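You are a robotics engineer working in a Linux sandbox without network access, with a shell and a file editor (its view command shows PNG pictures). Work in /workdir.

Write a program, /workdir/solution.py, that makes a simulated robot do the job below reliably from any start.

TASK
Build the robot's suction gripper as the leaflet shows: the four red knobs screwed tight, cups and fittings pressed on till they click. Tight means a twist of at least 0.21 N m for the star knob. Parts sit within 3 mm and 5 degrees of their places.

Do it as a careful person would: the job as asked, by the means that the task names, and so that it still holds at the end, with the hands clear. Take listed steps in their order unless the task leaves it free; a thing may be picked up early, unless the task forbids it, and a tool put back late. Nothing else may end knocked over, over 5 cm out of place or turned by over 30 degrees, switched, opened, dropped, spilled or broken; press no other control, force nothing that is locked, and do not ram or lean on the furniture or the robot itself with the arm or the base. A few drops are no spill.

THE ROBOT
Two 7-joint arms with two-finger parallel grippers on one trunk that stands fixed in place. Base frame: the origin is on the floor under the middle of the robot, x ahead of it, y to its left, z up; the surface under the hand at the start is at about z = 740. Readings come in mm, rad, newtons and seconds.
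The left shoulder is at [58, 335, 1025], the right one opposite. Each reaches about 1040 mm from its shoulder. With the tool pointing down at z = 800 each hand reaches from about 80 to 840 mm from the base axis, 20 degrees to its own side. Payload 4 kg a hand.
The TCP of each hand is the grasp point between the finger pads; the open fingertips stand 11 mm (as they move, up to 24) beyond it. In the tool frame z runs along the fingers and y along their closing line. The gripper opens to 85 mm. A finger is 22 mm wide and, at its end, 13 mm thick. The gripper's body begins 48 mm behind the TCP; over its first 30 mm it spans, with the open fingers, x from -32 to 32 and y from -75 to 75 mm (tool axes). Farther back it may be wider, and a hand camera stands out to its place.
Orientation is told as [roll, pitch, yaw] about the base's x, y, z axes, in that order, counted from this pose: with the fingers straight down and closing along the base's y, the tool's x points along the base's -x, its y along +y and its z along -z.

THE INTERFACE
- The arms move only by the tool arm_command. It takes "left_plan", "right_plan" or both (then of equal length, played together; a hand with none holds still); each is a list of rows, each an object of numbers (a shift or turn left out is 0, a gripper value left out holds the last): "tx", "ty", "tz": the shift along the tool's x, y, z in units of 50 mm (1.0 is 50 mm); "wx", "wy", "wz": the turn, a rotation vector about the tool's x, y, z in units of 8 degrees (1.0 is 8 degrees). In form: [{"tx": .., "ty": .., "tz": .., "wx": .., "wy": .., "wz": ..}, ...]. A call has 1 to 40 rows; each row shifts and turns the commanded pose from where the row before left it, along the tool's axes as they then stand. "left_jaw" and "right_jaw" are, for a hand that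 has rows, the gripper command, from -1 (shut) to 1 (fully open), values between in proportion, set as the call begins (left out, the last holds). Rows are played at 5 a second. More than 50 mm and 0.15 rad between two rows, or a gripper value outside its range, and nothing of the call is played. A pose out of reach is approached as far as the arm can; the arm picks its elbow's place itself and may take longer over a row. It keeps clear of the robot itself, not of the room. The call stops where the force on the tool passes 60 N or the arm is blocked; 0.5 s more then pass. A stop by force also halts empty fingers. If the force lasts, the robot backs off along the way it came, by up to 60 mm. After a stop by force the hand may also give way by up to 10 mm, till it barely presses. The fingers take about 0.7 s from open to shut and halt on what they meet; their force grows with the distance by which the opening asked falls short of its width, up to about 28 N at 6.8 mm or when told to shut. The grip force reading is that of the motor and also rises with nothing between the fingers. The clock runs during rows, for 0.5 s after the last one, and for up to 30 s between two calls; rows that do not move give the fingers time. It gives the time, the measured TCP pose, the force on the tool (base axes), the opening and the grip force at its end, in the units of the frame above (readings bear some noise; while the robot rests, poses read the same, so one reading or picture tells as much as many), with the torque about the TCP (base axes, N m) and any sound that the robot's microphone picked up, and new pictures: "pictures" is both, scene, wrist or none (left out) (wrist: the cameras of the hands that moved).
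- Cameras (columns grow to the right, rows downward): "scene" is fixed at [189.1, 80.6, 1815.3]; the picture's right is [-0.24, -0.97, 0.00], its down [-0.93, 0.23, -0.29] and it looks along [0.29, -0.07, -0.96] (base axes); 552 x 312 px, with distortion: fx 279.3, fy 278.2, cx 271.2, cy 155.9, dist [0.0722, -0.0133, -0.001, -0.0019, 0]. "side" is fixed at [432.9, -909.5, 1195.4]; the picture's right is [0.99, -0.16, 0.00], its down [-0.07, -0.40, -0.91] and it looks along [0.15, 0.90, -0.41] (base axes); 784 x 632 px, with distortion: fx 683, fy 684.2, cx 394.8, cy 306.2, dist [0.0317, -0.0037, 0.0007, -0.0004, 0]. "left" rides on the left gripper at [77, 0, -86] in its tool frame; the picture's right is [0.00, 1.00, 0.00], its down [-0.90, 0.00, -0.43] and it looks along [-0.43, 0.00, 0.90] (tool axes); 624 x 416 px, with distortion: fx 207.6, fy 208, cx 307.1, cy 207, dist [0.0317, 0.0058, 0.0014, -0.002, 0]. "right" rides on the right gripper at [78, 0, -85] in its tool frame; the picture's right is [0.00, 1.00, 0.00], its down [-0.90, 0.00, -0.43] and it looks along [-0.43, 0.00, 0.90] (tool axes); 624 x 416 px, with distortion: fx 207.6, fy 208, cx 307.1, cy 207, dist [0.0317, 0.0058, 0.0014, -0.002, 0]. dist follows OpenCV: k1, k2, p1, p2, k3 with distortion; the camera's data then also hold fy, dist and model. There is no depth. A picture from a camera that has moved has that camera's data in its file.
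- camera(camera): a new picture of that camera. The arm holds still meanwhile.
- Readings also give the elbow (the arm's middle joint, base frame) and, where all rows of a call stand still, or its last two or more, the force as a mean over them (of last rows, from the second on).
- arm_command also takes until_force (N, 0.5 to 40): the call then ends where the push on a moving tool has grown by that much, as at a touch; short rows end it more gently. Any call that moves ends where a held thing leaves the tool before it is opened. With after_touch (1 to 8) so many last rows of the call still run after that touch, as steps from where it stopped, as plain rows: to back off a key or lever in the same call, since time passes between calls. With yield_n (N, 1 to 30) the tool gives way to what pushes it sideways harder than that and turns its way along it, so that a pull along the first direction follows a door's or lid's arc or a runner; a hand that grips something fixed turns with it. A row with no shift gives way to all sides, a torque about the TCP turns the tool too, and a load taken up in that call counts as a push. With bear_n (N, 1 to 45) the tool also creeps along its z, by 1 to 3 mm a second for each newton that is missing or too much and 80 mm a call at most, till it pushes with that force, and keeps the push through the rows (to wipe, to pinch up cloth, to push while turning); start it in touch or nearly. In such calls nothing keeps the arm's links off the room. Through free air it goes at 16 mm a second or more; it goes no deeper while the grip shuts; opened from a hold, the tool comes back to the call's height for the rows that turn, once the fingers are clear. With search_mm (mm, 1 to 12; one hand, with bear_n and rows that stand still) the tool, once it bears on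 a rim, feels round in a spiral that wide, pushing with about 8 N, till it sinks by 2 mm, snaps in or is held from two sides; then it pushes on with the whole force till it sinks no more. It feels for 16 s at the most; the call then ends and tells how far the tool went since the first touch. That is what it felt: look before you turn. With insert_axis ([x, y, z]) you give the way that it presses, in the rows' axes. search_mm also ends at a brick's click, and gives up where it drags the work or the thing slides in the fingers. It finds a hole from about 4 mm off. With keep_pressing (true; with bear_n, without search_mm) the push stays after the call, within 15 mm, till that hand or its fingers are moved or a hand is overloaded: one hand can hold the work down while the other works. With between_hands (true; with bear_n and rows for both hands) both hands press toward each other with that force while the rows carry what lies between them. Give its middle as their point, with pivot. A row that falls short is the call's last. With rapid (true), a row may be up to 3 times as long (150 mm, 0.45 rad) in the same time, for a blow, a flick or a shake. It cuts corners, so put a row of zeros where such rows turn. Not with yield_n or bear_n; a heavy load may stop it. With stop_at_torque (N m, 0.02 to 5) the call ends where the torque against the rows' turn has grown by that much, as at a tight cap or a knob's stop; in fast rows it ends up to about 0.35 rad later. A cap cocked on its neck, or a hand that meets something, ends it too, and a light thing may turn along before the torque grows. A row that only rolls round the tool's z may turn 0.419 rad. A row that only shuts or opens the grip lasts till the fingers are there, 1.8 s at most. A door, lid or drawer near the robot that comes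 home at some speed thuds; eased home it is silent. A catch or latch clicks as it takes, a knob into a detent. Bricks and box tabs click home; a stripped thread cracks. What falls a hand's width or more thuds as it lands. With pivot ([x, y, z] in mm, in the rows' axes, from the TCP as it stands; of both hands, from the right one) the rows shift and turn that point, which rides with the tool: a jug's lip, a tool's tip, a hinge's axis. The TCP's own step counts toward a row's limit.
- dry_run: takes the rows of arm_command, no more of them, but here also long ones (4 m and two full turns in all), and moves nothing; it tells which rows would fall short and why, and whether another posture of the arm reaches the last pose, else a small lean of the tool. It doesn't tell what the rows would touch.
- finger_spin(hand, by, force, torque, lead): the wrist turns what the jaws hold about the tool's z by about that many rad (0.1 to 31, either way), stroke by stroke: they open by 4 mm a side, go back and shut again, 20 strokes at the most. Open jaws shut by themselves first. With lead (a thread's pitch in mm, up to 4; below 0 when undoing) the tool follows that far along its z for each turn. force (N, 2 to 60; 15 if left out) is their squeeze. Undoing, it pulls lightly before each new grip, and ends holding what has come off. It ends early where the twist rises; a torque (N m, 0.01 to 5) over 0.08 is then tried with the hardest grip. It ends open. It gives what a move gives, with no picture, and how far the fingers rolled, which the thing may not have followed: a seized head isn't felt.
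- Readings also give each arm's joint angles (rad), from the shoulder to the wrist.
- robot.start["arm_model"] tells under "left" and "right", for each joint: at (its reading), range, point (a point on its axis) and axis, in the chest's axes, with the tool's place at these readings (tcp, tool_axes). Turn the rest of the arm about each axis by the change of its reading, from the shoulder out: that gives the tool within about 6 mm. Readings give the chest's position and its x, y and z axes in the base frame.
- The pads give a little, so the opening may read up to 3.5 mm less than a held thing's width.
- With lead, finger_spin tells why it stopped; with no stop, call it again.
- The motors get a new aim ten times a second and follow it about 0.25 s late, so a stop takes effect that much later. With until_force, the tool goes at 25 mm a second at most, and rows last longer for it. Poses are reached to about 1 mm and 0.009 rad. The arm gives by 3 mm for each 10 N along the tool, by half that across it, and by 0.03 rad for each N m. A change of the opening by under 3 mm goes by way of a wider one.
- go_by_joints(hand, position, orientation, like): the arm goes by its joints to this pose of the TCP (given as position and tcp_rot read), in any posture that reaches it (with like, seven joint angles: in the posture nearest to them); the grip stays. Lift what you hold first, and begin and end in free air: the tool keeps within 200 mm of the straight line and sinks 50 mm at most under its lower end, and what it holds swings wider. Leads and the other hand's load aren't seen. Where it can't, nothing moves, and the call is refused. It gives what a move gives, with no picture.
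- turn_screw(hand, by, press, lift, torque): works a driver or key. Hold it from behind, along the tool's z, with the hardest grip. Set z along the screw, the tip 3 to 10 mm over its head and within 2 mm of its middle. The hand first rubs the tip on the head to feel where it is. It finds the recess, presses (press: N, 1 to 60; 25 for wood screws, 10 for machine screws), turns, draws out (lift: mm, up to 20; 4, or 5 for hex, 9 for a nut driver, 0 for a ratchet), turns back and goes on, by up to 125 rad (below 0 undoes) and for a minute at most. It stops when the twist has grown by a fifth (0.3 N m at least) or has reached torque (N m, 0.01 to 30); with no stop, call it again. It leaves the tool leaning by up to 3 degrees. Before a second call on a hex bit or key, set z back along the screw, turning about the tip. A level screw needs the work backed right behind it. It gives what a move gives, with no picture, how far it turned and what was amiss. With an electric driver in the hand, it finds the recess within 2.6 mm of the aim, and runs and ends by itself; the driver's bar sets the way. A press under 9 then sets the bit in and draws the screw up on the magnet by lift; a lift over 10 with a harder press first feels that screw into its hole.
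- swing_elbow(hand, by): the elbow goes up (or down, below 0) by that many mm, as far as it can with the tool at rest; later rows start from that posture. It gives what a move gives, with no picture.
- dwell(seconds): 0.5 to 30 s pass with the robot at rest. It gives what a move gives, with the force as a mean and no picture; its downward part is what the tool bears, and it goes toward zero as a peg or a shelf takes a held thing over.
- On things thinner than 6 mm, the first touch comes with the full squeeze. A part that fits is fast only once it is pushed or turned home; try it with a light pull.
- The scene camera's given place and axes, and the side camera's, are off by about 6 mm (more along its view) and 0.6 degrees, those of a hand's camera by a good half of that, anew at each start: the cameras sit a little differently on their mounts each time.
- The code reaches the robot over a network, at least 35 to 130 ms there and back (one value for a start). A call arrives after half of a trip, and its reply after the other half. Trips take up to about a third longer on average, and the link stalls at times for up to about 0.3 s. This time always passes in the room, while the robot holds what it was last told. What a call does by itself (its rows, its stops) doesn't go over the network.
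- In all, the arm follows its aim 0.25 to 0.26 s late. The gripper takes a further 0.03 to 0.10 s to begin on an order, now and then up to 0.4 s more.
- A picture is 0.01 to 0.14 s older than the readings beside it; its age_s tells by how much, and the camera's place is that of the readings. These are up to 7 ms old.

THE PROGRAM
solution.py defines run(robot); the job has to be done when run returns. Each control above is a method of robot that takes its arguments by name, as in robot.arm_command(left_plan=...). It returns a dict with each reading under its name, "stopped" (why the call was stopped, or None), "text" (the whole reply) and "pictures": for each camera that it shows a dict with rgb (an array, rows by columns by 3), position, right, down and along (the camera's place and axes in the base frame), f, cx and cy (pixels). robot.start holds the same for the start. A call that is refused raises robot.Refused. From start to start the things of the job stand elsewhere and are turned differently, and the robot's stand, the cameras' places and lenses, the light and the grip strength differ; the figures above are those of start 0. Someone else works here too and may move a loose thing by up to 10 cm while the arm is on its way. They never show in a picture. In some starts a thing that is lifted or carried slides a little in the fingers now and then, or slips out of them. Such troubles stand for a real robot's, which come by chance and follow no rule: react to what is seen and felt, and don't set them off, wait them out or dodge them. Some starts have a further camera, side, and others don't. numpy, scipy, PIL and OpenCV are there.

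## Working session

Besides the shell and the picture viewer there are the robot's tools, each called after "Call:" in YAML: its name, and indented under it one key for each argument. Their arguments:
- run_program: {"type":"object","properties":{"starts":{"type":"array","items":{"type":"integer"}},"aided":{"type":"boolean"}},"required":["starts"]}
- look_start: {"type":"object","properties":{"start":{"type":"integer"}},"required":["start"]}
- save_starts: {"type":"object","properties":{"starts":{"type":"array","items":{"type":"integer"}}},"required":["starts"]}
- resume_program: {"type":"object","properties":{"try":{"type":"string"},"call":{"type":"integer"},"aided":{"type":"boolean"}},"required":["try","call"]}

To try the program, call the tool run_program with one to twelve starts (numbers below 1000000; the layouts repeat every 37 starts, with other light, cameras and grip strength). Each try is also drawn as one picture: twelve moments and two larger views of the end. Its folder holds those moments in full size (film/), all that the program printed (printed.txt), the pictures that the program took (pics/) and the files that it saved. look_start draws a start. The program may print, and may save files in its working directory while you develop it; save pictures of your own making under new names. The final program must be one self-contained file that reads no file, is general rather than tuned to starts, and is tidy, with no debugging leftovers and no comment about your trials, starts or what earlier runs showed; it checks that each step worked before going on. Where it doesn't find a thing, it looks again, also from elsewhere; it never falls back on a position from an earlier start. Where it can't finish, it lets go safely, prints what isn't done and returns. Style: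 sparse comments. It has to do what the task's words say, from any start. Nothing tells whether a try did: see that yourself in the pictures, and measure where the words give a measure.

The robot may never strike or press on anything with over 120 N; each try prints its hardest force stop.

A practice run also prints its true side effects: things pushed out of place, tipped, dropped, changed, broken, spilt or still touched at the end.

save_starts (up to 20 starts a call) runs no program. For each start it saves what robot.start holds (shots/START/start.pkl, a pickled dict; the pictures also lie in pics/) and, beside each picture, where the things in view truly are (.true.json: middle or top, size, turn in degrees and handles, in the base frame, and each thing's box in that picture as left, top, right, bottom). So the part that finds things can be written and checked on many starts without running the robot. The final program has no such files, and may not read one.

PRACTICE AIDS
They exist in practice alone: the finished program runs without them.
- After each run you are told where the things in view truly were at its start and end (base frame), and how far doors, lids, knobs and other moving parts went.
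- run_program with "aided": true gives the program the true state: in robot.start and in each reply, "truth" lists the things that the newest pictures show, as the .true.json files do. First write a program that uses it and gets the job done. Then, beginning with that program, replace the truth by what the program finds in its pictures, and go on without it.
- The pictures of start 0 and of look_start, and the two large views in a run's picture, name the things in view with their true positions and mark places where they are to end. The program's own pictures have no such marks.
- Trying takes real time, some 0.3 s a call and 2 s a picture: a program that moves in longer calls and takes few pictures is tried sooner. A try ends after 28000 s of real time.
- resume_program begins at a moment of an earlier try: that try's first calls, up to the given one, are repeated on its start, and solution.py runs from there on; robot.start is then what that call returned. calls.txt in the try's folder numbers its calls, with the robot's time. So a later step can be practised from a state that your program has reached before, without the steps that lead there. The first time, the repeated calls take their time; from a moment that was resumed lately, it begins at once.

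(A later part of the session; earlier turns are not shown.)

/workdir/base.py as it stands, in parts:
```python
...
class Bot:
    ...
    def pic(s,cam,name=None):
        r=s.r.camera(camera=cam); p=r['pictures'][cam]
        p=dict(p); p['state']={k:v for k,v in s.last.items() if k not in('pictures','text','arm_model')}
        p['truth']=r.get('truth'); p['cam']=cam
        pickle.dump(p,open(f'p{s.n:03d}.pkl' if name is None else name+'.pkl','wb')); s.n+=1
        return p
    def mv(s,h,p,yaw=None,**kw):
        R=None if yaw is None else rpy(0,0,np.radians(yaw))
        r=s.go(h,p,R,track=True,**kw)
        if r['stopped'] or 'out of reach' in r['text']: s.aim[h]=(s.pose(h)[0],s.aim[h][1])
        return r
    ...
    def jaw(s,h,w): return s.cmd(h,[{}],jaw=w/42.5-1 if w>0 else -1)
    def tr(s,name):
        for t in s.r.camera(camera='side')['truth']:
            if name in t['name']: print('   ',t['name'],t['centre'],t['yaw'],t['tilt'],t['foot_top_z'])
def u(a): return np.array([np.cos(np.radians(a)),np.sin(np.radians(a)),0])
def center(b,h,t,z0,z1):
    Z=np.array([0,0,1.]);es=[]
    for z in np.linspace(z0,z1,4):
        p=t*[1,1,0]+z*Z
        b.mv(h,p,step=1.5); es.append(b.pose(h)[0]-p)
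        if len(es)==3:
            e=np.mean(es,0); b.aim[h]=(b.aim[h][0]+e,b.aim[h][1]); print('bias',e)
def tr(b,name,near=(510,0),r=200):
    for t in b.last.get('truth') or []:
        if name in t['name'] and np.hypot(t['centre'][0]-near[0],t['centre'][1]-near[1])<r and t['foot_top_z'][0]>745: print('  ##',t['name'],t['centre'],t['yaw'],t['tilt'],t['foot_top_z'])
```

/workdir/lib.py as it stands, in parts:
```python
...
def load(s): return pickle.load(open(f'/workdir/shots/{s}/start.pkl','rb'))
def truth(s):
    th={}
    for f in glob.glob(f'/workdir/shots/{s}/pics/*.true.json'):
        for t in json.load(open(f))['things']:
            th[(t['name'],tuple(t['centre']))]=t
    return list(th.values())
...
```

```bash
cd /workdir; ls; cat base.py; cat lib.py; cat cal0.py; cat m1.py; cat mont.py
```

```text
base.py
cal0.pkl
cal0.py
lib.py
m1.py
m2.py
m3.py
mont.py
pics
runs
shots
solution.py
start0
v
import numpy as np, cv2, pickle
from scipy.spatial.transform import Rotation as Rot
np.set_printoptions(suppress=True,precision=3,linewidth=200)
R0=np.diag([-1.,1.,-1.])
def rpy(r,p,y): return Rot.from_euler('xyz',[r,p,y]).as_matrix()@R0
class Bot:
    def __init__(s,robot):
        s.r=robot; s.last=robot.start; s.n=0; s.log=[]
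        s.aim={h:s.pose(h) for h in('left','right')}
    def pose(s,h):
        return np.array(s.last[h+'_position'],float), rpy(*s.last[h+'_tcp_rot'])
    def rows(s,h,p,R,step=45,turn=0.13,n=None,frm=None):
        p0,Ra=frm or s.pose(h); p=np.array(p,float)
        rv=Rot.from_matrix(Ra.T@R).as_rotvec()
        n=n or max(1,int(np.ceil(max(np.linalg.norm(p-p0)/step,np.linalg.norm(rv)/turn))))
        out=[]
        for i in range(n):
            Ri=Ra@Rot.from_rotvec(rv*i/n).as_matrix()
            t=Ri.T@(p-p0)/n/50; w=np.degrees(rv/n)/8
            out.append(dict(zip(('tx','ty','tz','wx','wy','wz'),map(float,[*t,*w]))))
        return out
    def cmd(s,h,rows,jaw=None,**kw):
        kw[h+'_plan']=rows
        if jaw is not None: kw[h+'_jaw']=jaw
        s.last=s.r.arm_command(**kw); s.show(h); return s.last
    def show(s,h):
        L=s.last
        print(h,'t',L['time'],'p',L[h+'_position'],'r',L[h+'_tcp_rot'],'F',L[h+'_contact_force'],'T',L[h+'_torque'],'w',L[h+'_grip_width'],'g',L[h+'_grasp_force'],'stop',L['stopped'])
        for l in L['text'].split('\n'):
            if not l.startswith(('left_','right_','time','chest')) and 'joints allow' not in l: print('    |',l)
    def go(s,h,p,R=None,step=45,jaw=None,turn=0.13,track=False,still=0,**kw):
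        if R is None: R=s.aim[h][1]
        rows=s.rows(h,p,R,step,turn,frm=s.aim[h] if track else None)+[{}]*still
        s.aim[h]=(np.array(p,float),R)
        r=s.cmd(h,rows,jaw,**kw)
        q,Q=s.pose(h)
        print('       err',q-p,Rot.from_matrix(Q@R.T).as_rotvec())
        return r
    def pic(s,cam,name=None):
        r=s.r.camera(camera=cam); p=r['pictures'][cam]
        p=dict(p); p['state']={k:v for k,v in s.last.items() if k not in('pictures','text','arm_model')}
        p['truth']=r.get('truth'); p['cam']=cam
        pickle.dump(p,open(f'p{s.n:03d}.pkl' if name is None else name+'.pkl','wb')); s.n+=1
        return p
    def mv(s,h,p,yaw=None,**kw):
        R=None if yaw is None else rpy(0,0,np.radians(yaw))
        r=s.go(h,p,R,track=True,**kw)
        if r['stopped'] or 'out of reach' in r['text']: s.aim[h]=(s.pose(h)[0],s.aim[h][1])
        return r
    def settle(s,h,p,tol=.4):
        for k in range(5):
            e=np.array(p)-s.pose(h)[0]
            if np.linalg.norm(e[:2])<tol: break
            s.mv(h,s.aim[h][0]+e*[.8,.8,0],still=1)
    def jaw(s,h,w): return s.cmd(h,[{}],jaw=w/42.5-1 if w>0 else -1)
    def tr(s,name):
        for t in s.r.camera(camera='side')['truth']:
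            if name in t['name']: print('   ',t['name'],t['centre'],t['yaw'],t['tilt'],t['foot_top_z'])
def u(a): return np.array([np.cos(np.radians(a)),np.sin(np.radians(a)),0])
def center(b,h,t,z0,z1):
    Z=np.array([0,0,1.]);es=[]
    for z in np.linspace(z0,z1,4):
        p=t*[1,1,0]+z*Z
        b.mv(h,p,step=1.5); es.append(b.pose(h)[0]-p)
        if len(es)==3:
            e=np.mean(es,0); b.aim[h]=(b.aim[h][0]+e,b.aim[h][1]); print('bias',e)
def tr(b,name,near=(510,0),r=200):
    for t in b.last.get('truth') or []:
        if name in t['name'] and np.hypot(t['centre'][0]-near[0],t['centre'][1]-near[1])<r and t['foot_top_z'][0]>745: print('  ##',t['name'],t['centre'],t['yaw'],t['tilt'],t['foot_top_z'])
import pickle,cv2,json,glob,numpy as np
def load(s): return pickle.load(open(f'/workdir/shots/{s}/start.pkl','rb'))
def truth(s):
    th={}
    for f in glob.glob(f'/workdir/shots/{s}/pics/*.true.json'):
        for t in json.load(open(f))['things']:
            th[(t['name'],tuple(t['centre']))]=t
    return list(th.values())
def proj(p,P):
    P=np.asarray(P,float)-p['position']
    x=P@np.array(p['right']);y=P@np.array(p['down']);z=P@np.array(p['along'])
    x=x/z;y=y/z
    k1,k2,p1,p2,k3=p.get('dist',[0]*5)
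    r2=x*x+y*y;g=1+k1*r2+k2*r2*r2+k3*r2**3
    u=x*g+2*p1*x*y+p2*(r2+2*x*x);v=y*g+p1*(r2+2*y*y)+2*p2*x*y
    u=np.where((z>0)&(r2<4),u,1e3)
    return np.stack([p['f']*u+p['cx'],p.get('fy',p['f'])*v+p['cy']],-1)
def ortho(p,x0,x1,y0,y1,z,res):
    xs=np.arange(x1,x0,-res);ys=np.arange(y1,y0,-res)
    X,Y=np.meshgrid(xs,ys,indexing='ij')
    uv=proj(p,np.stack([X,Y,np.full_like(X,z,dtype=float)],-1)).astype(np.float32)
    return cv2.remap(p['rgb'],uv[...,0],uv[...,1],cv2.INTER_CUBIC)[:,:,::-1].copy()
def loadpic(path):
    d=json.load(open(path.replace('.png','.json')))
    d={k:(np.array(v) if isinstance(v,list) else v) for k,v in d.items()}
    d['rgb']=cv2.imread(path)[:,:,::-1].copy()
    return d
from lib import *
from scipy.spatial.transform import Rotation as Rot
from scipy.optimize import least_squares
from scipy.ndimage import map_coordinates
np.set_printoptions(suppress=True,precision=3,linewidth=200)
def corr(p,d,k=None):
    q=dict(p); R=np.array([p['right'],p['down'],p['along']]).T
    u,_,vt=np.linalg.svd(R);R=u@vt
    q['position']=p['position']+R@d[:3]; R=R@Rot.from_rotvec(d[3:6]*1e-2).as_matrix()
    q['right'],q['down'],q['along']=R.T
    if k is not None:
        q['f']=p['f']*(1+k[0]*1e-2);q['fy']=p['fy']*(1+k[0]*1e-2);q['cx']=p['cx']+k[1];q['cy']=p['cy']+k[2]
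    return q
def model(h,half=90):
    s=np.linspace(-80,80,41);P=[];N=[]
    for k in range(4):
        a=h[2]*1e-2+k*np.pi/2;n=np.array([np.cos(a),np.sin(a),0]);t=np.array([-n[1],n[0],0])
        P.append(np.array([h[0],h[1],800])+n*half+s[:,None]*t);N.append(np.tile(n,(len(s),1)))
    return np.vstack(P),np.vstack(N)
def edges(p,P,N,rng):
    uv=proj(p,P);T=np.cross(N,[0,0,1]);t=proj(p,P+T*.5)-uv;t/=np.linalg.norm(t,axis=1)[:,None]+1e-9
    n=np.stack([t[:,1],-t[:,0]],1);n*=np.sign(((proj(p,P+N*.5)-uv)*n).sum(1))[:,None]
    g=p['rgb'].astype(np.float32).mean(2)
    s=np.arange(-rng-2,rng+2.01,.25)
    pr=0
    for o in(-1,0,1):
        Q=uv[:,None]+s[None,:,None]*n[:,None]+o*t[:,None]
        pr=pr+map_coordinates(g,[Q[...,1],Q[...,0]],order=1,cval=np.nan)/3
    d=(pr[:,6:]-pr[:,:-6]);ss=s[3:-3]
    d=np.nan_to_num(d,nan=0); i=d.argmax(1).clip(4,len(ss)-5);r=np.arange(len(i))
    w=np.stack([d[r,i+k] for k in range(-4,5)],1);w=np.maximum(w-w.max(1)[:,None]*.5,0)
    off=ss[i]+(w*np.arange(-4,5)*.25).sum(1)/(w.sum(1)+1e-9)
    ok=(d[r,i]>25)&(pr[r,np.maximum(i-4,0)]>55)&np.isfinite(pr).all(1)
    return uv+off[:,None]*n,n,ok
def calib(P,h0,half=False,intr=False):
    x=np.r_[h0,np.zeros(6),90,0,0,0.]
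    for rng in(10,6,3,2,2):
        M=model(x[:3],x[9]);E=[edges(corr(p,x[3:9],x[10:]),*M,rng) for p in P]
        def res(x):
            M=model(x[:3],x[9])[0]
            return np.concatenate([(((proj(corr(p,x[3:9],x[10:]),M)-e[0])*e[1]).sum(1))[e[2]] for p,e in zip(P,E)]+[[(x[9]-90)*(0 if half else 1e3)],x[10:]*(0.01 if intr else 1e3)])
        r=least_squares(res,x,loss='soft_l1',f_scale=.2);x=r.x
    print(x,'n',len(r.fun),'mad',np.median(abs(r.fun)))
    print('  per view',[round(float(np.median(abs((((proj(corr(p,x[3:9],x[10:]),model(x[:3],x[9])[0])-e[0])*e[1]).sum(1))[e[2]]))),2) for p,e in zip(P,E)])
    return x
if __name__=='__main__':
    R='runs/004_start0/'
    PR=[pickle.load(open(R+f'p{i:03d}.pkl','rb')) for i in range(8)]
    PL=[pickle.load(open(R+f'p{i:03d}.pkl','rb')) for i in range(12,20)]
    out={}
    for n,P in (('right',PR),('left',PL)):
        calib(P,[510,0,0],True,True);calib(P,[510,0,0],False,False)
        calib(P[:3],[510,0,0],True,False);calib([P[0],P[3],P[6]],[510,0,0],True,False)
        out[n]=calib(P,[510,0,0],True,False)
    pickle.dump(out,open('cal0.pkl','wb'))
from cal0 import *
import cal0
R='runs/004_start0/'
PR=[pickle.load(open(R+f'p{i:03d}.pkl','rb')) for i in range(8)]
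PL=[pickle.load(open(R+f'p{i:03d}.pkl','rb')) for i in range(12,20)]
def calib2(P,h0):
    x=np.r_[h0,np.zeros(6)]
    for rng in(10,6,3,2,2):
        M=model(x[:3],95);E=[edges(corr(p,x[3:9]),*M,rng) for p in P]
        def res(x):
            M=model(x[:3],95)[0]
            return np.concatenate([(((proj(corr(p,x[3:9]),M)-e[0])*e[1]).sum(1))[e[2]] for p,e in zip(P,E)]+[x[3:6]/3.5*.5,x[6:9]/.6*.5])
        r=least_squares(res,x,loss='soft_l1',f_scale=.2);x=r.x
    print(x,np.median(abs(r.fun)))
    for p,e in zip(P,E):
        M=lambda h:model(h,95)[0]
        r=least_squares(lambda h:(((proj(corr(p,x[3:9]),M(h[:3])+[0,0,h[3]])-e[0])*e[1]).sum(1))[e[2]],np.r_[x[:3],0],loss='soft_l1',f_scale=.2)
        print('   ',r.x,np.median(abs(r.fun)),p['position'])
    return x
if __name__=='__main__':
  out={}
  for n,P in (('right',PR),('left',PL)):
    x=out[n]=calib2(P,[510,0,0])
  pickle.dump(out,open('cal0.pkl','wb'))
  x=out['right'];ims=[]
  for i in(1,2,3,4):
    im=ortho(corr(PR[i],x[3:]),x[0]-100,x[0]+100,x[1]-100,x[1]+100,800,0.2)
    for k in range(0,1001,50):
        im[k:k+1]=im[k:k+1]*.6+(0,100,0);im[:,k:k+1]=im[:,k:k+1]*.6+(0,100,0)
    ims.append(im)
  cv2.imwrite('v/a.png',np.vstack([np.hstack(ims[:2]),np.hstack(ims[2:])]))
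import sys,pickle,cv2,numpy as np
# mont.py out scale cols rot files...
out,sc,cols,rot=sys.argv[1],float(sys.argv[2]),int(sys.argv[3]),int(sys.argv[4])
ims=[]
for f in sys.argv[5:]:
    im=pickle.load(open(f,'rb'))['rgb'][:,:,::-1].copy() if f.endswith('pkl') else cv2.imread(f)
    if rot: im=im[::-1,::-1].copy()
    if ims: im=cv2.resize(im,ims[0].shape[1::-1],interpolation=cv2.INTER_CUBIC)
    else: im=cv2.resize(im,None,fx=sc,fy=sc,interpolation=cv2.INTER_CUBIC)
    cv2.putText(im,f.split('/')[-1],(5,18),0,0.6,(0,255,255),2)
    ims.append(im)
while len(ims)%cols: ims.append(ims[0]*0)
cv2.imwrite(out,np.vstack([np.hstack(ims[i:i+cols]) for i in range(0,len(ims),cols)]))
```

View /workdir/start0/pics/000_side.png

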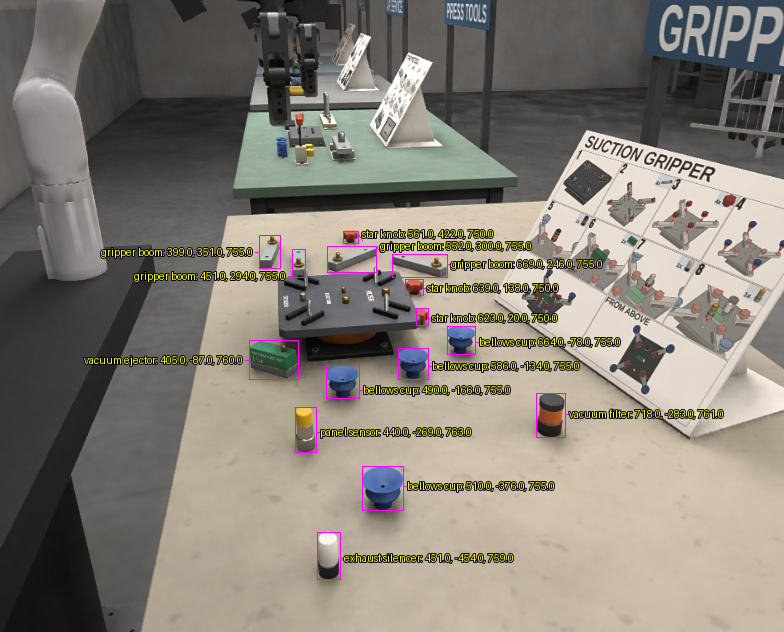

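```bash
cd /workdir; tail -n +62 solution.py; ls runs; python3 -c "
from lib import *
for t in truth(0): print(t)
"; cat runs/006_start0/calls.txt | head -40
```

```text
    for z in np.linspace(z0,z1,4):
        p=t*[1,1,0]+z*Z
        b.mv(h,p,step=1.5); es.append(b.pose(h)[0]-p)
        if len(es)==3:
            e=np.mean(es,0); b.aim[h]=(b.aim[h][0]+e,b.aim[h][1]); print('bias',e)
def tr(b,name,near=(510,0),r=200):
    for t in b.last.get('truth') or []:
        if name in t['name'] and np.hypot(t['centre'][0]-near[0],t['centre'][1]-near[1])<r and t['foot_top_z'][0]>745: print('  ##',t['name'],t['centre'],t['yaw'],t['tilt'],t['foot_top_z'])
def run(robot):
    b=Bot(robot); h='left'; H=np.array([510.,-.2,0]); Z=np.array([0,0,1.])
    b.mv(h,b.aim[h][0],82)
    b.jaw(h,0)
    for k in range(30):
        b.cmd(h,[{'wz':.2 if k<15 else .6}]+[{}]*3); tr(b,'knob')
003_start0
004_start0
005_start0
006_start0
007_start0
008_start0
009_start0
010_start0
011_start0
{'name': 'gripper boom', 'centre': [399.0, 351.0, 755.0], 'size': [110.0, 22.0, 31.0], 'yaw': 82.0, 'tilt': 0, 'foot_top_z': [740.0, 771.0], 'box': [335, 89, 403, 114]}
{'name': 'gripper boom', 'centre': [451.0, 294.0, 755.0], 'size': [110.0, 22.0, 31.0], 'yaw': -91.0, 'tilt': 0, 'foot_top_z': [740.0, 771.0], 'box': [303, 128, 365, 143]}
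{'name': 'gripper boom', 'centre': [552.0, 300.0, 755.0], 'size': [110.0, 22.0, 31.0], 'yaw': -139.0, 'tilt': 0, 'foot_top_z': [740.0, 771.0], 'box': [312, 163, 354, 209]}
{'name': 'gripper boom', 'centre': [669.0, 246.0, 755.0], 'size': [110.0, 22.0, 31.0], 'yaw': -48.0, 'tilt': 0, 'foot_top_z': [740.0, 771.0], 'box': [286, 216, 329, 253]}
{'name': 'star knob', 'centre': [459.0, 135.0, 750.0], 'size': [28.0, 28.0, 20.0], 'yaw': -123.0, 'tilt': 0, 'foot_top_z': [740.0, 760.0], 'box': [237, 130, 254, 149]}
{'name': 'bellows cup', 'centre': [510.0, -376.0, 755.0], 'size': [40.0, 40.0, 30.0], 'yaw': 62.0, 'tilt': 0, 'foot_top_z': [740.0, 770.0]}
{'name': 'star knob', 'centre': [623.0, 20.0, 750.0], 'size': [28.0, 28.0, 20.0], 'yaw': -128.0, 'tilt': 0, 'foot_top_z': [740.0, 760.0], 'box': [195, 223, 209, 227]}
{'name': 'bellows cup', 'centre': [490.0, -166.0, 755.0], 'size': [40.0, 40.0, 30.0], 'yaw': -5.0, 'tilt': 0, 'foot_top_z': [740.0, 770.0], 'box': [53, 145, 91, 169]}
{'name': 'star knob', 'centre': [561.0, 422.0, 750.0], 'size': [28.0, 28.0, 20.0], 'yaw': -8.0, 'tilt': 0, 'foot_top_z': [740.0, 760.0], 'box': [385, 184, 402, 199]}
{'name': 'bellows cup', 'centre': [664.0, -78.0, 755.0], 'size': [40.0, 40.0, 30.0], 'yaw': -81.0, 'tilt': 0, 'foot_top_z': [740.0, 770.0], 'box': [144, 229, 168, 249]}
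{'name': 'star knob', 'centre': [639.0, 138.0, 750.0], 'size': [28.0, 28.0, 20.0], 'yaw': 114.0, 'tilt': 0, 'foot_top_z': [740.0, 760.0], 'box': [251, 218, 264, 233]}
{'name': 'bellows cup', 'centre': [586.0, -134.0, 755.0], 'size': [40.0, 40.0, 30.0], 'yaw': 2.0, 'tilt': 0, 'foot_top_z': [740.0, 770.0], 'box': [100, 197, 121, 217]}
{'name': 'vacuum filter', 'centre': [718.0, -283.0, 761.0], 'size': [28.0, 28.0, 42.0], 'yaw': -155.0, 'tilt': 0, 'foot_top_z': [740.0, 782.0], 'box': [48, 249, 84, 272]}
{'name': 'vacuum ejector', 'centre': [405.0, -87.0, 760.0], 'size': [60.0, 24.0, 41.0], 'yaw': -37.0, 'tilt': 0, 'foot_top_z': [740.0, 781.0], 'box': [80, 79, 124, 112]}
{'name': 'exhaust silencer', 'centre': [451.0, -454.0, 759.0], 'size': [18.0, 18.0, 38.0], 'yaw': 62.0, 'tilt': 0, 'foot_top_z': [740.0, 778.0]}
{'name': 'panel sensor', 'centre': [440.0, -269.0, 763.0], 'size': [21.0, 21.0, 47.0], 'yaw': -15.0, 'tilt': 0, 'foot_top_z': [740.0, 787.0], 'box': [-30, 114, 10, 130]}
1 2.2 s arm_command
2 5.2 s arm_command
3 6.2 s arm_command
4 7.2 s arm_command
5 8.2 s arm_command
6 9.2 s arm_command
7 10.2 s arm_command
8 10.2 s camera
9 11.8 s arm_command
10 13.0 s arm_command
11 13.1 s camera
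12 14.2 s arm_command
13 14.3 s camera
14 14.4 s camera
15 18.6 s arm_command
16 19.6 s arm_command
17 20.6 s arm_command
18 21.6 s arm_command
19 22.6 s arm_command
20 22.7 s camera
21 22.8 s camera
22 22.9 s camera
23 25.9 s arm_command
24 26.0 s camera
25 26.1 s camera
26 26.2 s camera
27 27.4 s arm_command
```

```bash
cd /workdir; cat > lay.py <<'EOF'
from lib import *
import sys
def draw(s):
    im=np.full((330,560,3),235,np.uint8)
    def px(x,y): return (int(280-y*.3),int(325-x*.3))
    T=truth(s)
    for t in T:
        c=t['centre'];n=t['name']
        if not(735<c[2]<820): continue
        a=np.radians(t['yaw'] or 0)
        def rect(l,w,col,fill=-1):
            P=[px(c[0]+i*l/2*np.cos(a)-j*w/2*np.sin(a),c[1]+i*l/2*np.sin(a)+j*w/2*np.cos(a)) for i,j in((1,1),(1,-1),(-1,-1),(-1,1))]
            cv2.fillPoly(im,[np.array(P)],col) if fill<0 else cv2.polylines(im,[np.array(P)],True,col)
        if 'boom' in n: rect(110,22,(130,130,130))
        elif 'hub' in n:
            rect(190,190,(0,0,0),1)
            cv2.line(im,px(*c[:2]),px(c[0]+80*np.cos(a),c[1]+80*np.sin(a)),(0,0,0))
            for k in range(4):
                b=a+np.pi/4+k*np.pi/2
                cv2.circle(im,px(c[0]+152*np.cos(b),c[1]+152*np.sin(b)),6,(255,150,150),1)
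        elif 'ejector' in n: rect(60,24,(0,150,0))
        else:
            col={'knob':((0,0,255),14),'cup':((255,0,0),20),'filter':((0,120,255),14),'silencer':((255,255,255),9),'sensor':((0,200,200),10)}
            for k,(cc,r) in col.items():
                if k in n: cv2.circle(im,px(*c[:2]),int(r*.3+.5),cc,-1)
    cv2.circle(im,px(58,335),4,(0,0,0));cv2.circle(im,px(58,-335),4,(0,0,0))
    cv2.putText(im,str(s),(5,20),0,.7,(0,0,0),2);cv2.rectangle(im,(0,0),(559,329),(0,0,0))
    return im
if __name__=='__main__':
  for k in range(2):
    ims=[draw(s) if s<37 else np.zeros((330,560,3),np.uint8) for s in range(k*20,k*20+20)]
    cv2.imwrite(f'v/lay{k}.png',np.vstack([np.hstack(ims[i:i+4]) for i in range(0,20,4)]))
EOF
python3 lay.py
```

```text
(no output)
```

```bash
cd /workdir; python3 -c "
import json,glob
from lib import *
print(set(t['name'] for s in range(37) for t in truth(s)))
d=json.load(open(glob.glob('shots/0/pics/*scene.true.json')[0]));print(d.keys()); print({k:v for k,v in d.items() if k!='things'})
"; tail -30 runs/011_start0/printed.txt
```

```text
{'star knob', 'gripper boom', 'vacuum ejector', 'exhaust silencer', 'panel sensor', 'vacuum filter', 'bellows cup'}
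dict_keys(['time_s', 'things'])
{'time_s': 0.0}
left t 271.5 p [455.9, 51.4, 850.8] r [0.005, 0.002, 0.93] F [-5.7, 1.0, 1.0] T [0.04, 0.23, 0.14] w 27.3 g 27.8 stop None
  ## star knob [457.0, 53.0, 826.0] 29.0 0 [816.0, 836.0]
left t 272.9 p [455.8, 51.5, 851.0] r [0.004, 0.003, 0.846] F [-7.3, 1.7, 2.0] T [-0.01, 0.01, 0.08] w 27.3 g 28.0 stop None
  ## star knob [457.0, 53.0, 826.0] 29.0 0 [816.0, 836.0]
left t 274.2 p [456.4, 52.0, 850.8] r [0.007, 0.003, 0.766] F [-6.8, 3.3, 1.9] T [-0.09, -0.09, 0.18] w 26.8 g 28.1 stop None
  ## star knob [457.0, 53.0, 826.0] 29.0 0 [816.0, 836.0]
left t 275.6 p [456.2, 52.1, 850.8] r [0.004, 0.0, 0.686] F [-7.1, 3.9, 2.5] T [-0.1, 0.07, 0.35] w 27.4 g 27.5 stop None
  ## star knob [457.0, 53.0, 826.0] 28.0 0 [816.0, 836.0]
left t 277.0 p [456.3, 52.2, 850.8] r [0.007, 0.002, 0.605] F [-6.8, 4.3, 2.8] T [-0.12, 0.07, 0.43] w 27.5 g 27.5 stop None
  ## star knob [457.0, 53.0, 826.0] 25.0 0 [816.0, 836.0]
left t 278.4 p [456.9, 52.7, 850.9] r [0.007, 0.001, 0.517] F [-3.5, 1.9, 0.2] T [-0.06, -0.07, 0.22] w 27.5 g 28.2 stop None
  ## star knob [457.0, 53.0, 826.0] 24.0 0 [816.0, 836.0]
left t 279.8 p [456.8, 52.7, 851.0] r [0.003, 0.0, 0.435] F [-3.5, 3.0, 0.3] T [0.02, 0.11, 0.26] w 28.3 g 27.9 stop None
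  ## star knob [457.0, 53.0, 826.0] 24.0 0 [816.0, 836.0]
left t 281.2 p [457.3, 52.9, 851.0] r [0.005, 0.0, 0.351] F [-3.6, 1.6, 0.7] T [0.21, 0.13, 0.23] w 28.3 g 27.8 stop None
  ## star knob [457.0, 53.0, 826.0] 24.0 0 [816.0, 836.0]
left t 282.6 p [457.2, 52.9, 851.0] r [0.002, 0.002, 0.264] F [-2.0, 1.8, -0.4] T [0.2, 0.07, 0.17] w 27.8 g 27.6 stop None
  ## star knob [457.0, 53.0, 826.0] 23.0 0 [816.0, 836.0]
left t 283.9 p [457.5, 53.0, 851.3] r [0.004, -0.002, 0.184] F [-2.5, 3.1, 1.7] T [-0.11, -0.06, 0.13] w 27.0 g 27.5 stop None
  ## star knob [457.0, 53.0, 826.0] 23.0 0 [816.0, 836.0]
left t 285.3 p [458.4, 53.2, 851.0] r [0.0, -0.004, 0.101] F [0.5, 3.4, 2.1] T [-0.15, 0.02, 0.31] w 27.0 g 28.1 stop None
  ## star knob [457.0, 53.0, 826.0] 23.0 0 [816.0, 836.0]
left t 286.7 p [457.6, 52.7, 850.9] r [0.007, 0.002, 0.017] F [0.2, 3.4, 4.8] T [-0.04, 0.01, 0.39] w 27.5 g 27.5 stop None
  ## star knob [457.0, 53.0, 826.0] 23.0 0 [816.0, 836.0]
left t 288.1 p [456.5, 52.7, 850.8] r [0.009, 0.004, -0.07] F [-0.9, 5.1, 4.5] T [0.15, -0.03, 0.38] w 28.2 g 27.8 stop None
  ## star knob [457.0, 53.0, 826.0] 22.0 0 [816.0, 836.0]
left t 289.5 p [456.2, 52.8, 850.8] r [0.007, 0.0, -0.154] F [-1.6, 4.3, 3.7] T [0.2, -0.03, 0.25] w 28.2 g 27.5 stop None
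  ## star knob [457.0, 53.0, 826.0] 22.0 0 [816.0, 836.0]
left t 290.9 p [456.7, 52.8, 850.9] r [0.005, 0.003, -0.243] F [-1.5, 4.2, 4.4] T [-0.03, 0.06, 0.27] w 27.6 g 27.6 stop None
  ## star knob [457.0, 53.0, 826.0] 22.0 0 [816.0, 836.0]
```

View /workdir/v/lay0.png

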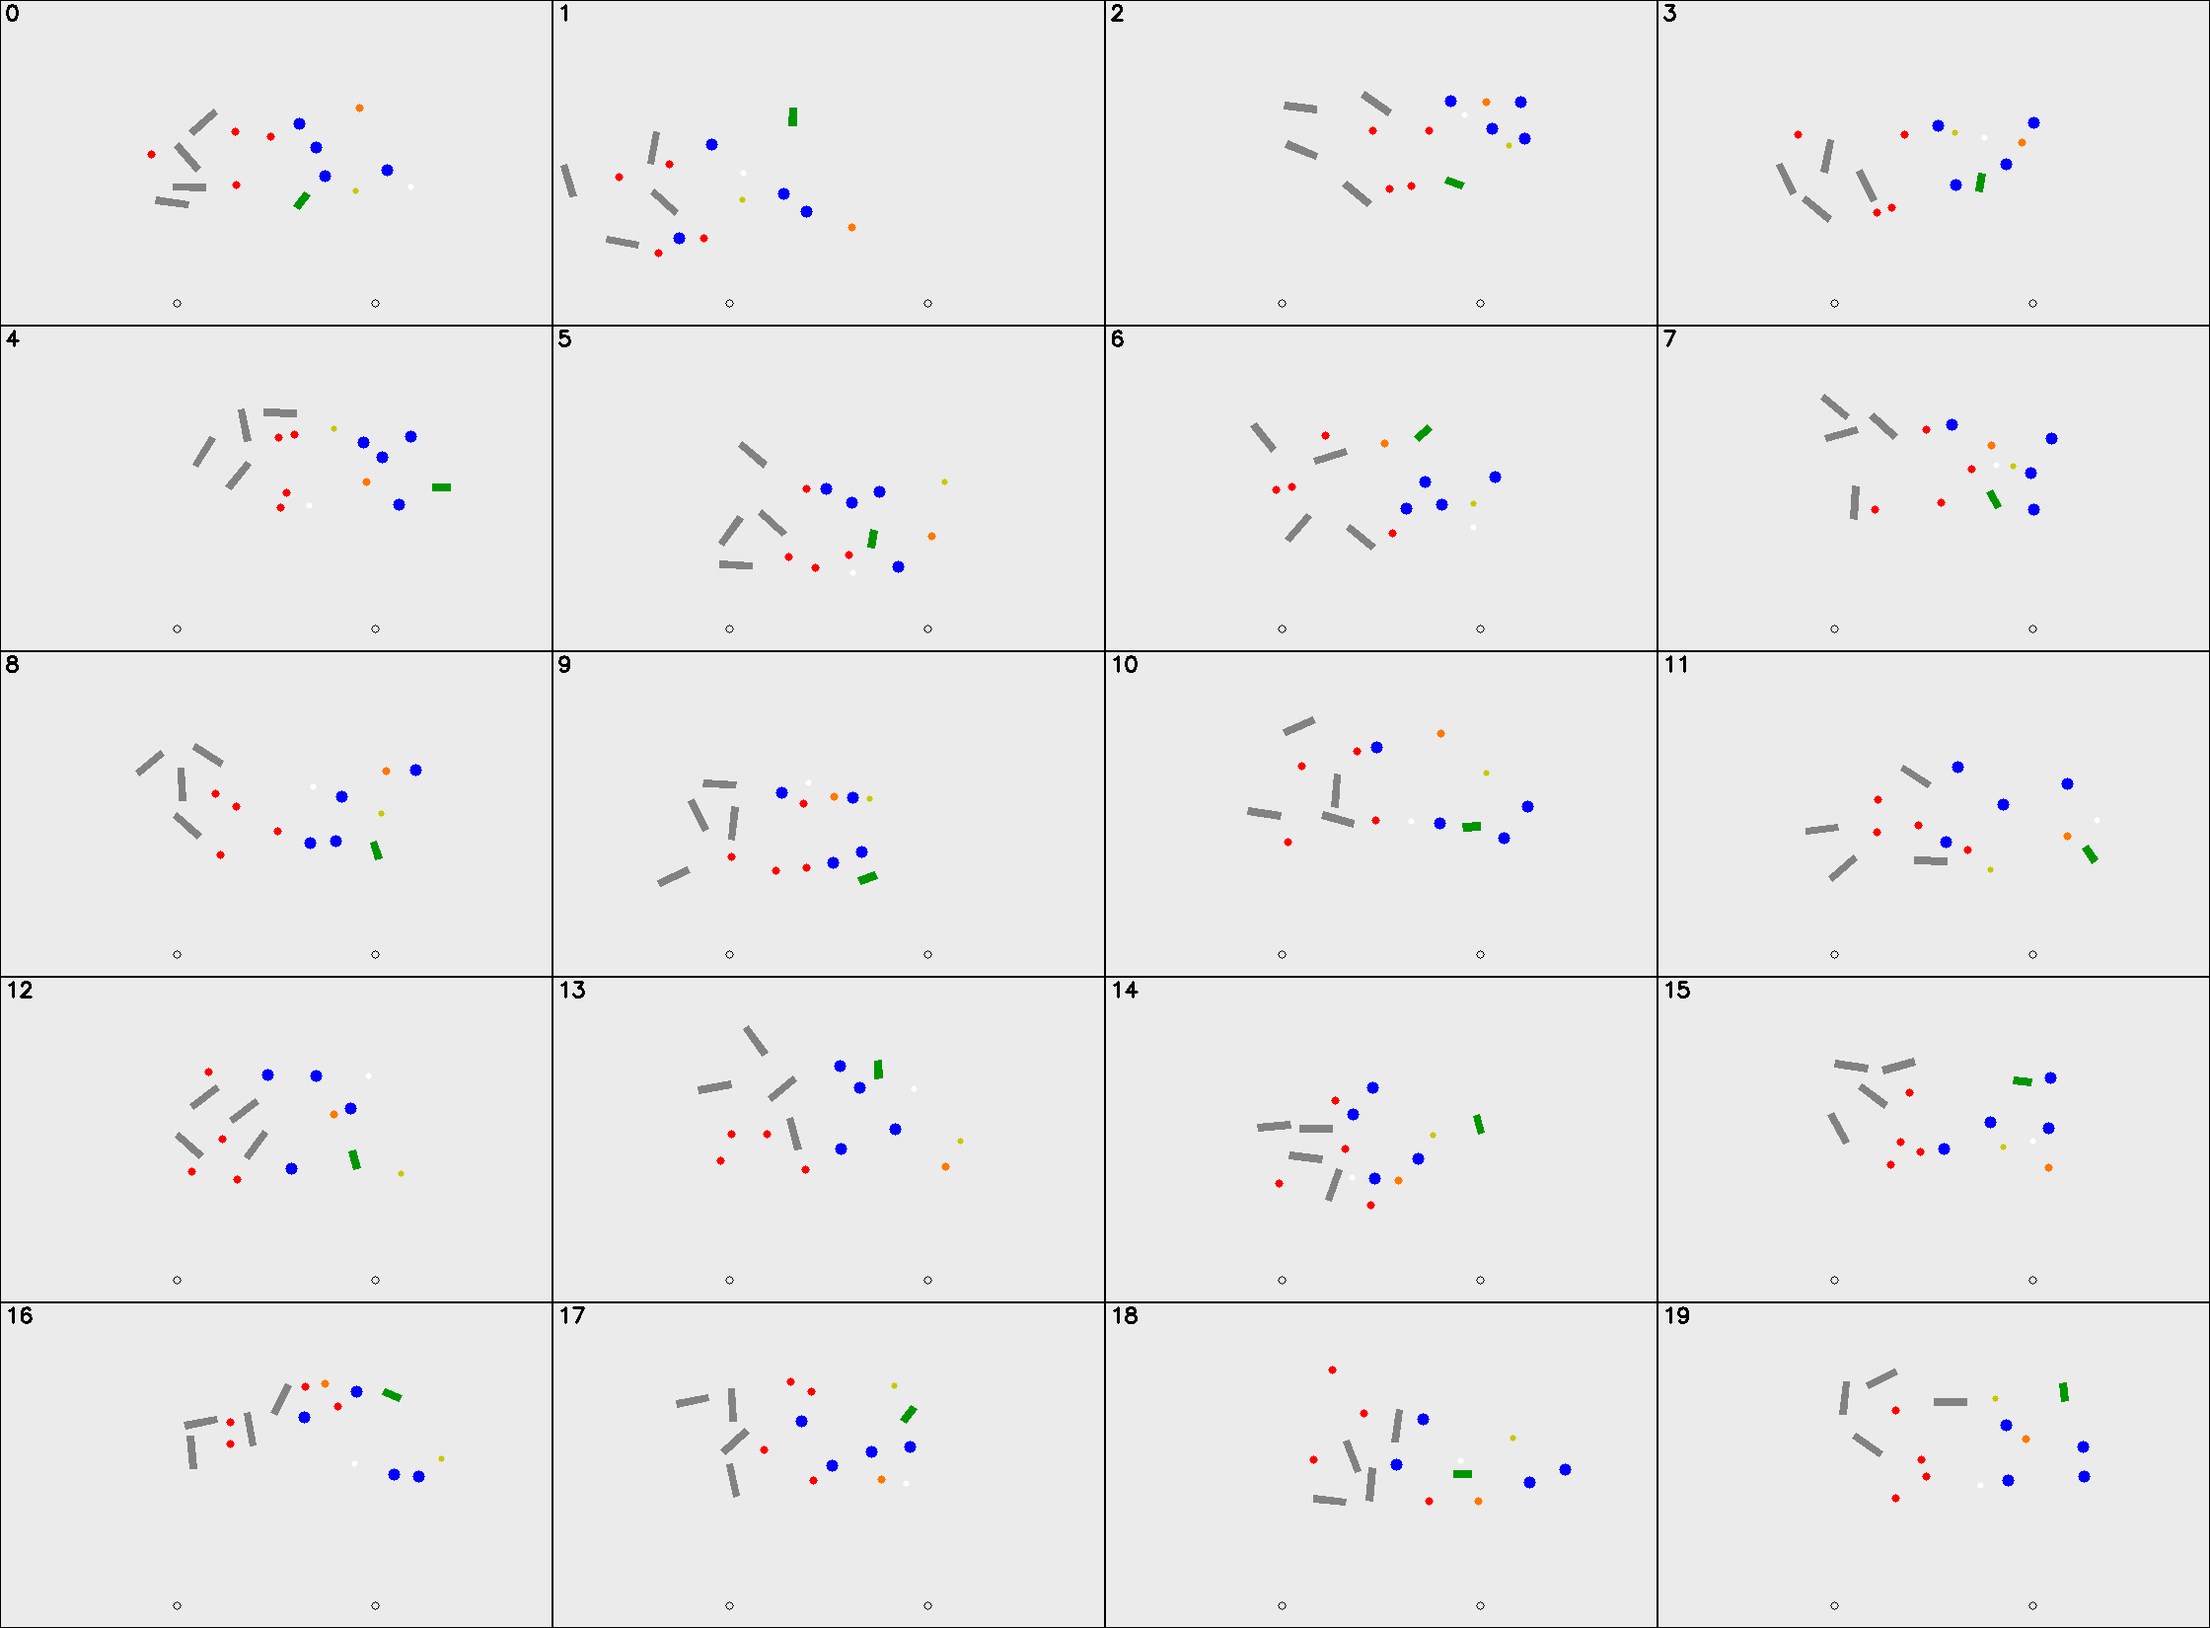

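```bash
cd /workdir; cat base.py > solution.py; cat >> solution.py <<'EOF'
def run(robot):
    b=Bot(robot); H=np.array([510.,-.2,0]); Z=np.array([0,0,1.])
    h='left'
    b.mv(h,b.aim[h][0]+100*Z,60); b.mv(h,[450,400,1000],60)
    h='right'
    c=np.array([490,-166,0.])
    b.mv(h,c+900*Z,-90,jaw=.5); b.mv(h,c+810*Z,step=20); b.pic(h)
    b.mv(h,c+790*Z,step=6)
    b.mv(h,c+771*Z,step=6); b.pic(h)
    b.jaw(h,0); b.pic(h); b.tr('cup')
    b.mv(h,c+900*Z,step=20); b.pic(h); b.tr('cup')
    t=H+152*u(135)
    b.mv(h,t+900*Z,-135); b.mv(h,t+880*Z,step=6); b.pic(h)
    center(b,h,t,876,867); b.pic(h); b.pic('side')
    b.mv(h,t+840*Z,step=2,until_force=4); b.tr('cup')
    for k in range(10):
        b.mv(h,b.aim[h][0]-2*Z,step=1,still=2)
        if b.last['right_contact_force'][2]>35: break
    b.pic(h); b.tr('cup')
EOF
```

```text
(no output)
```

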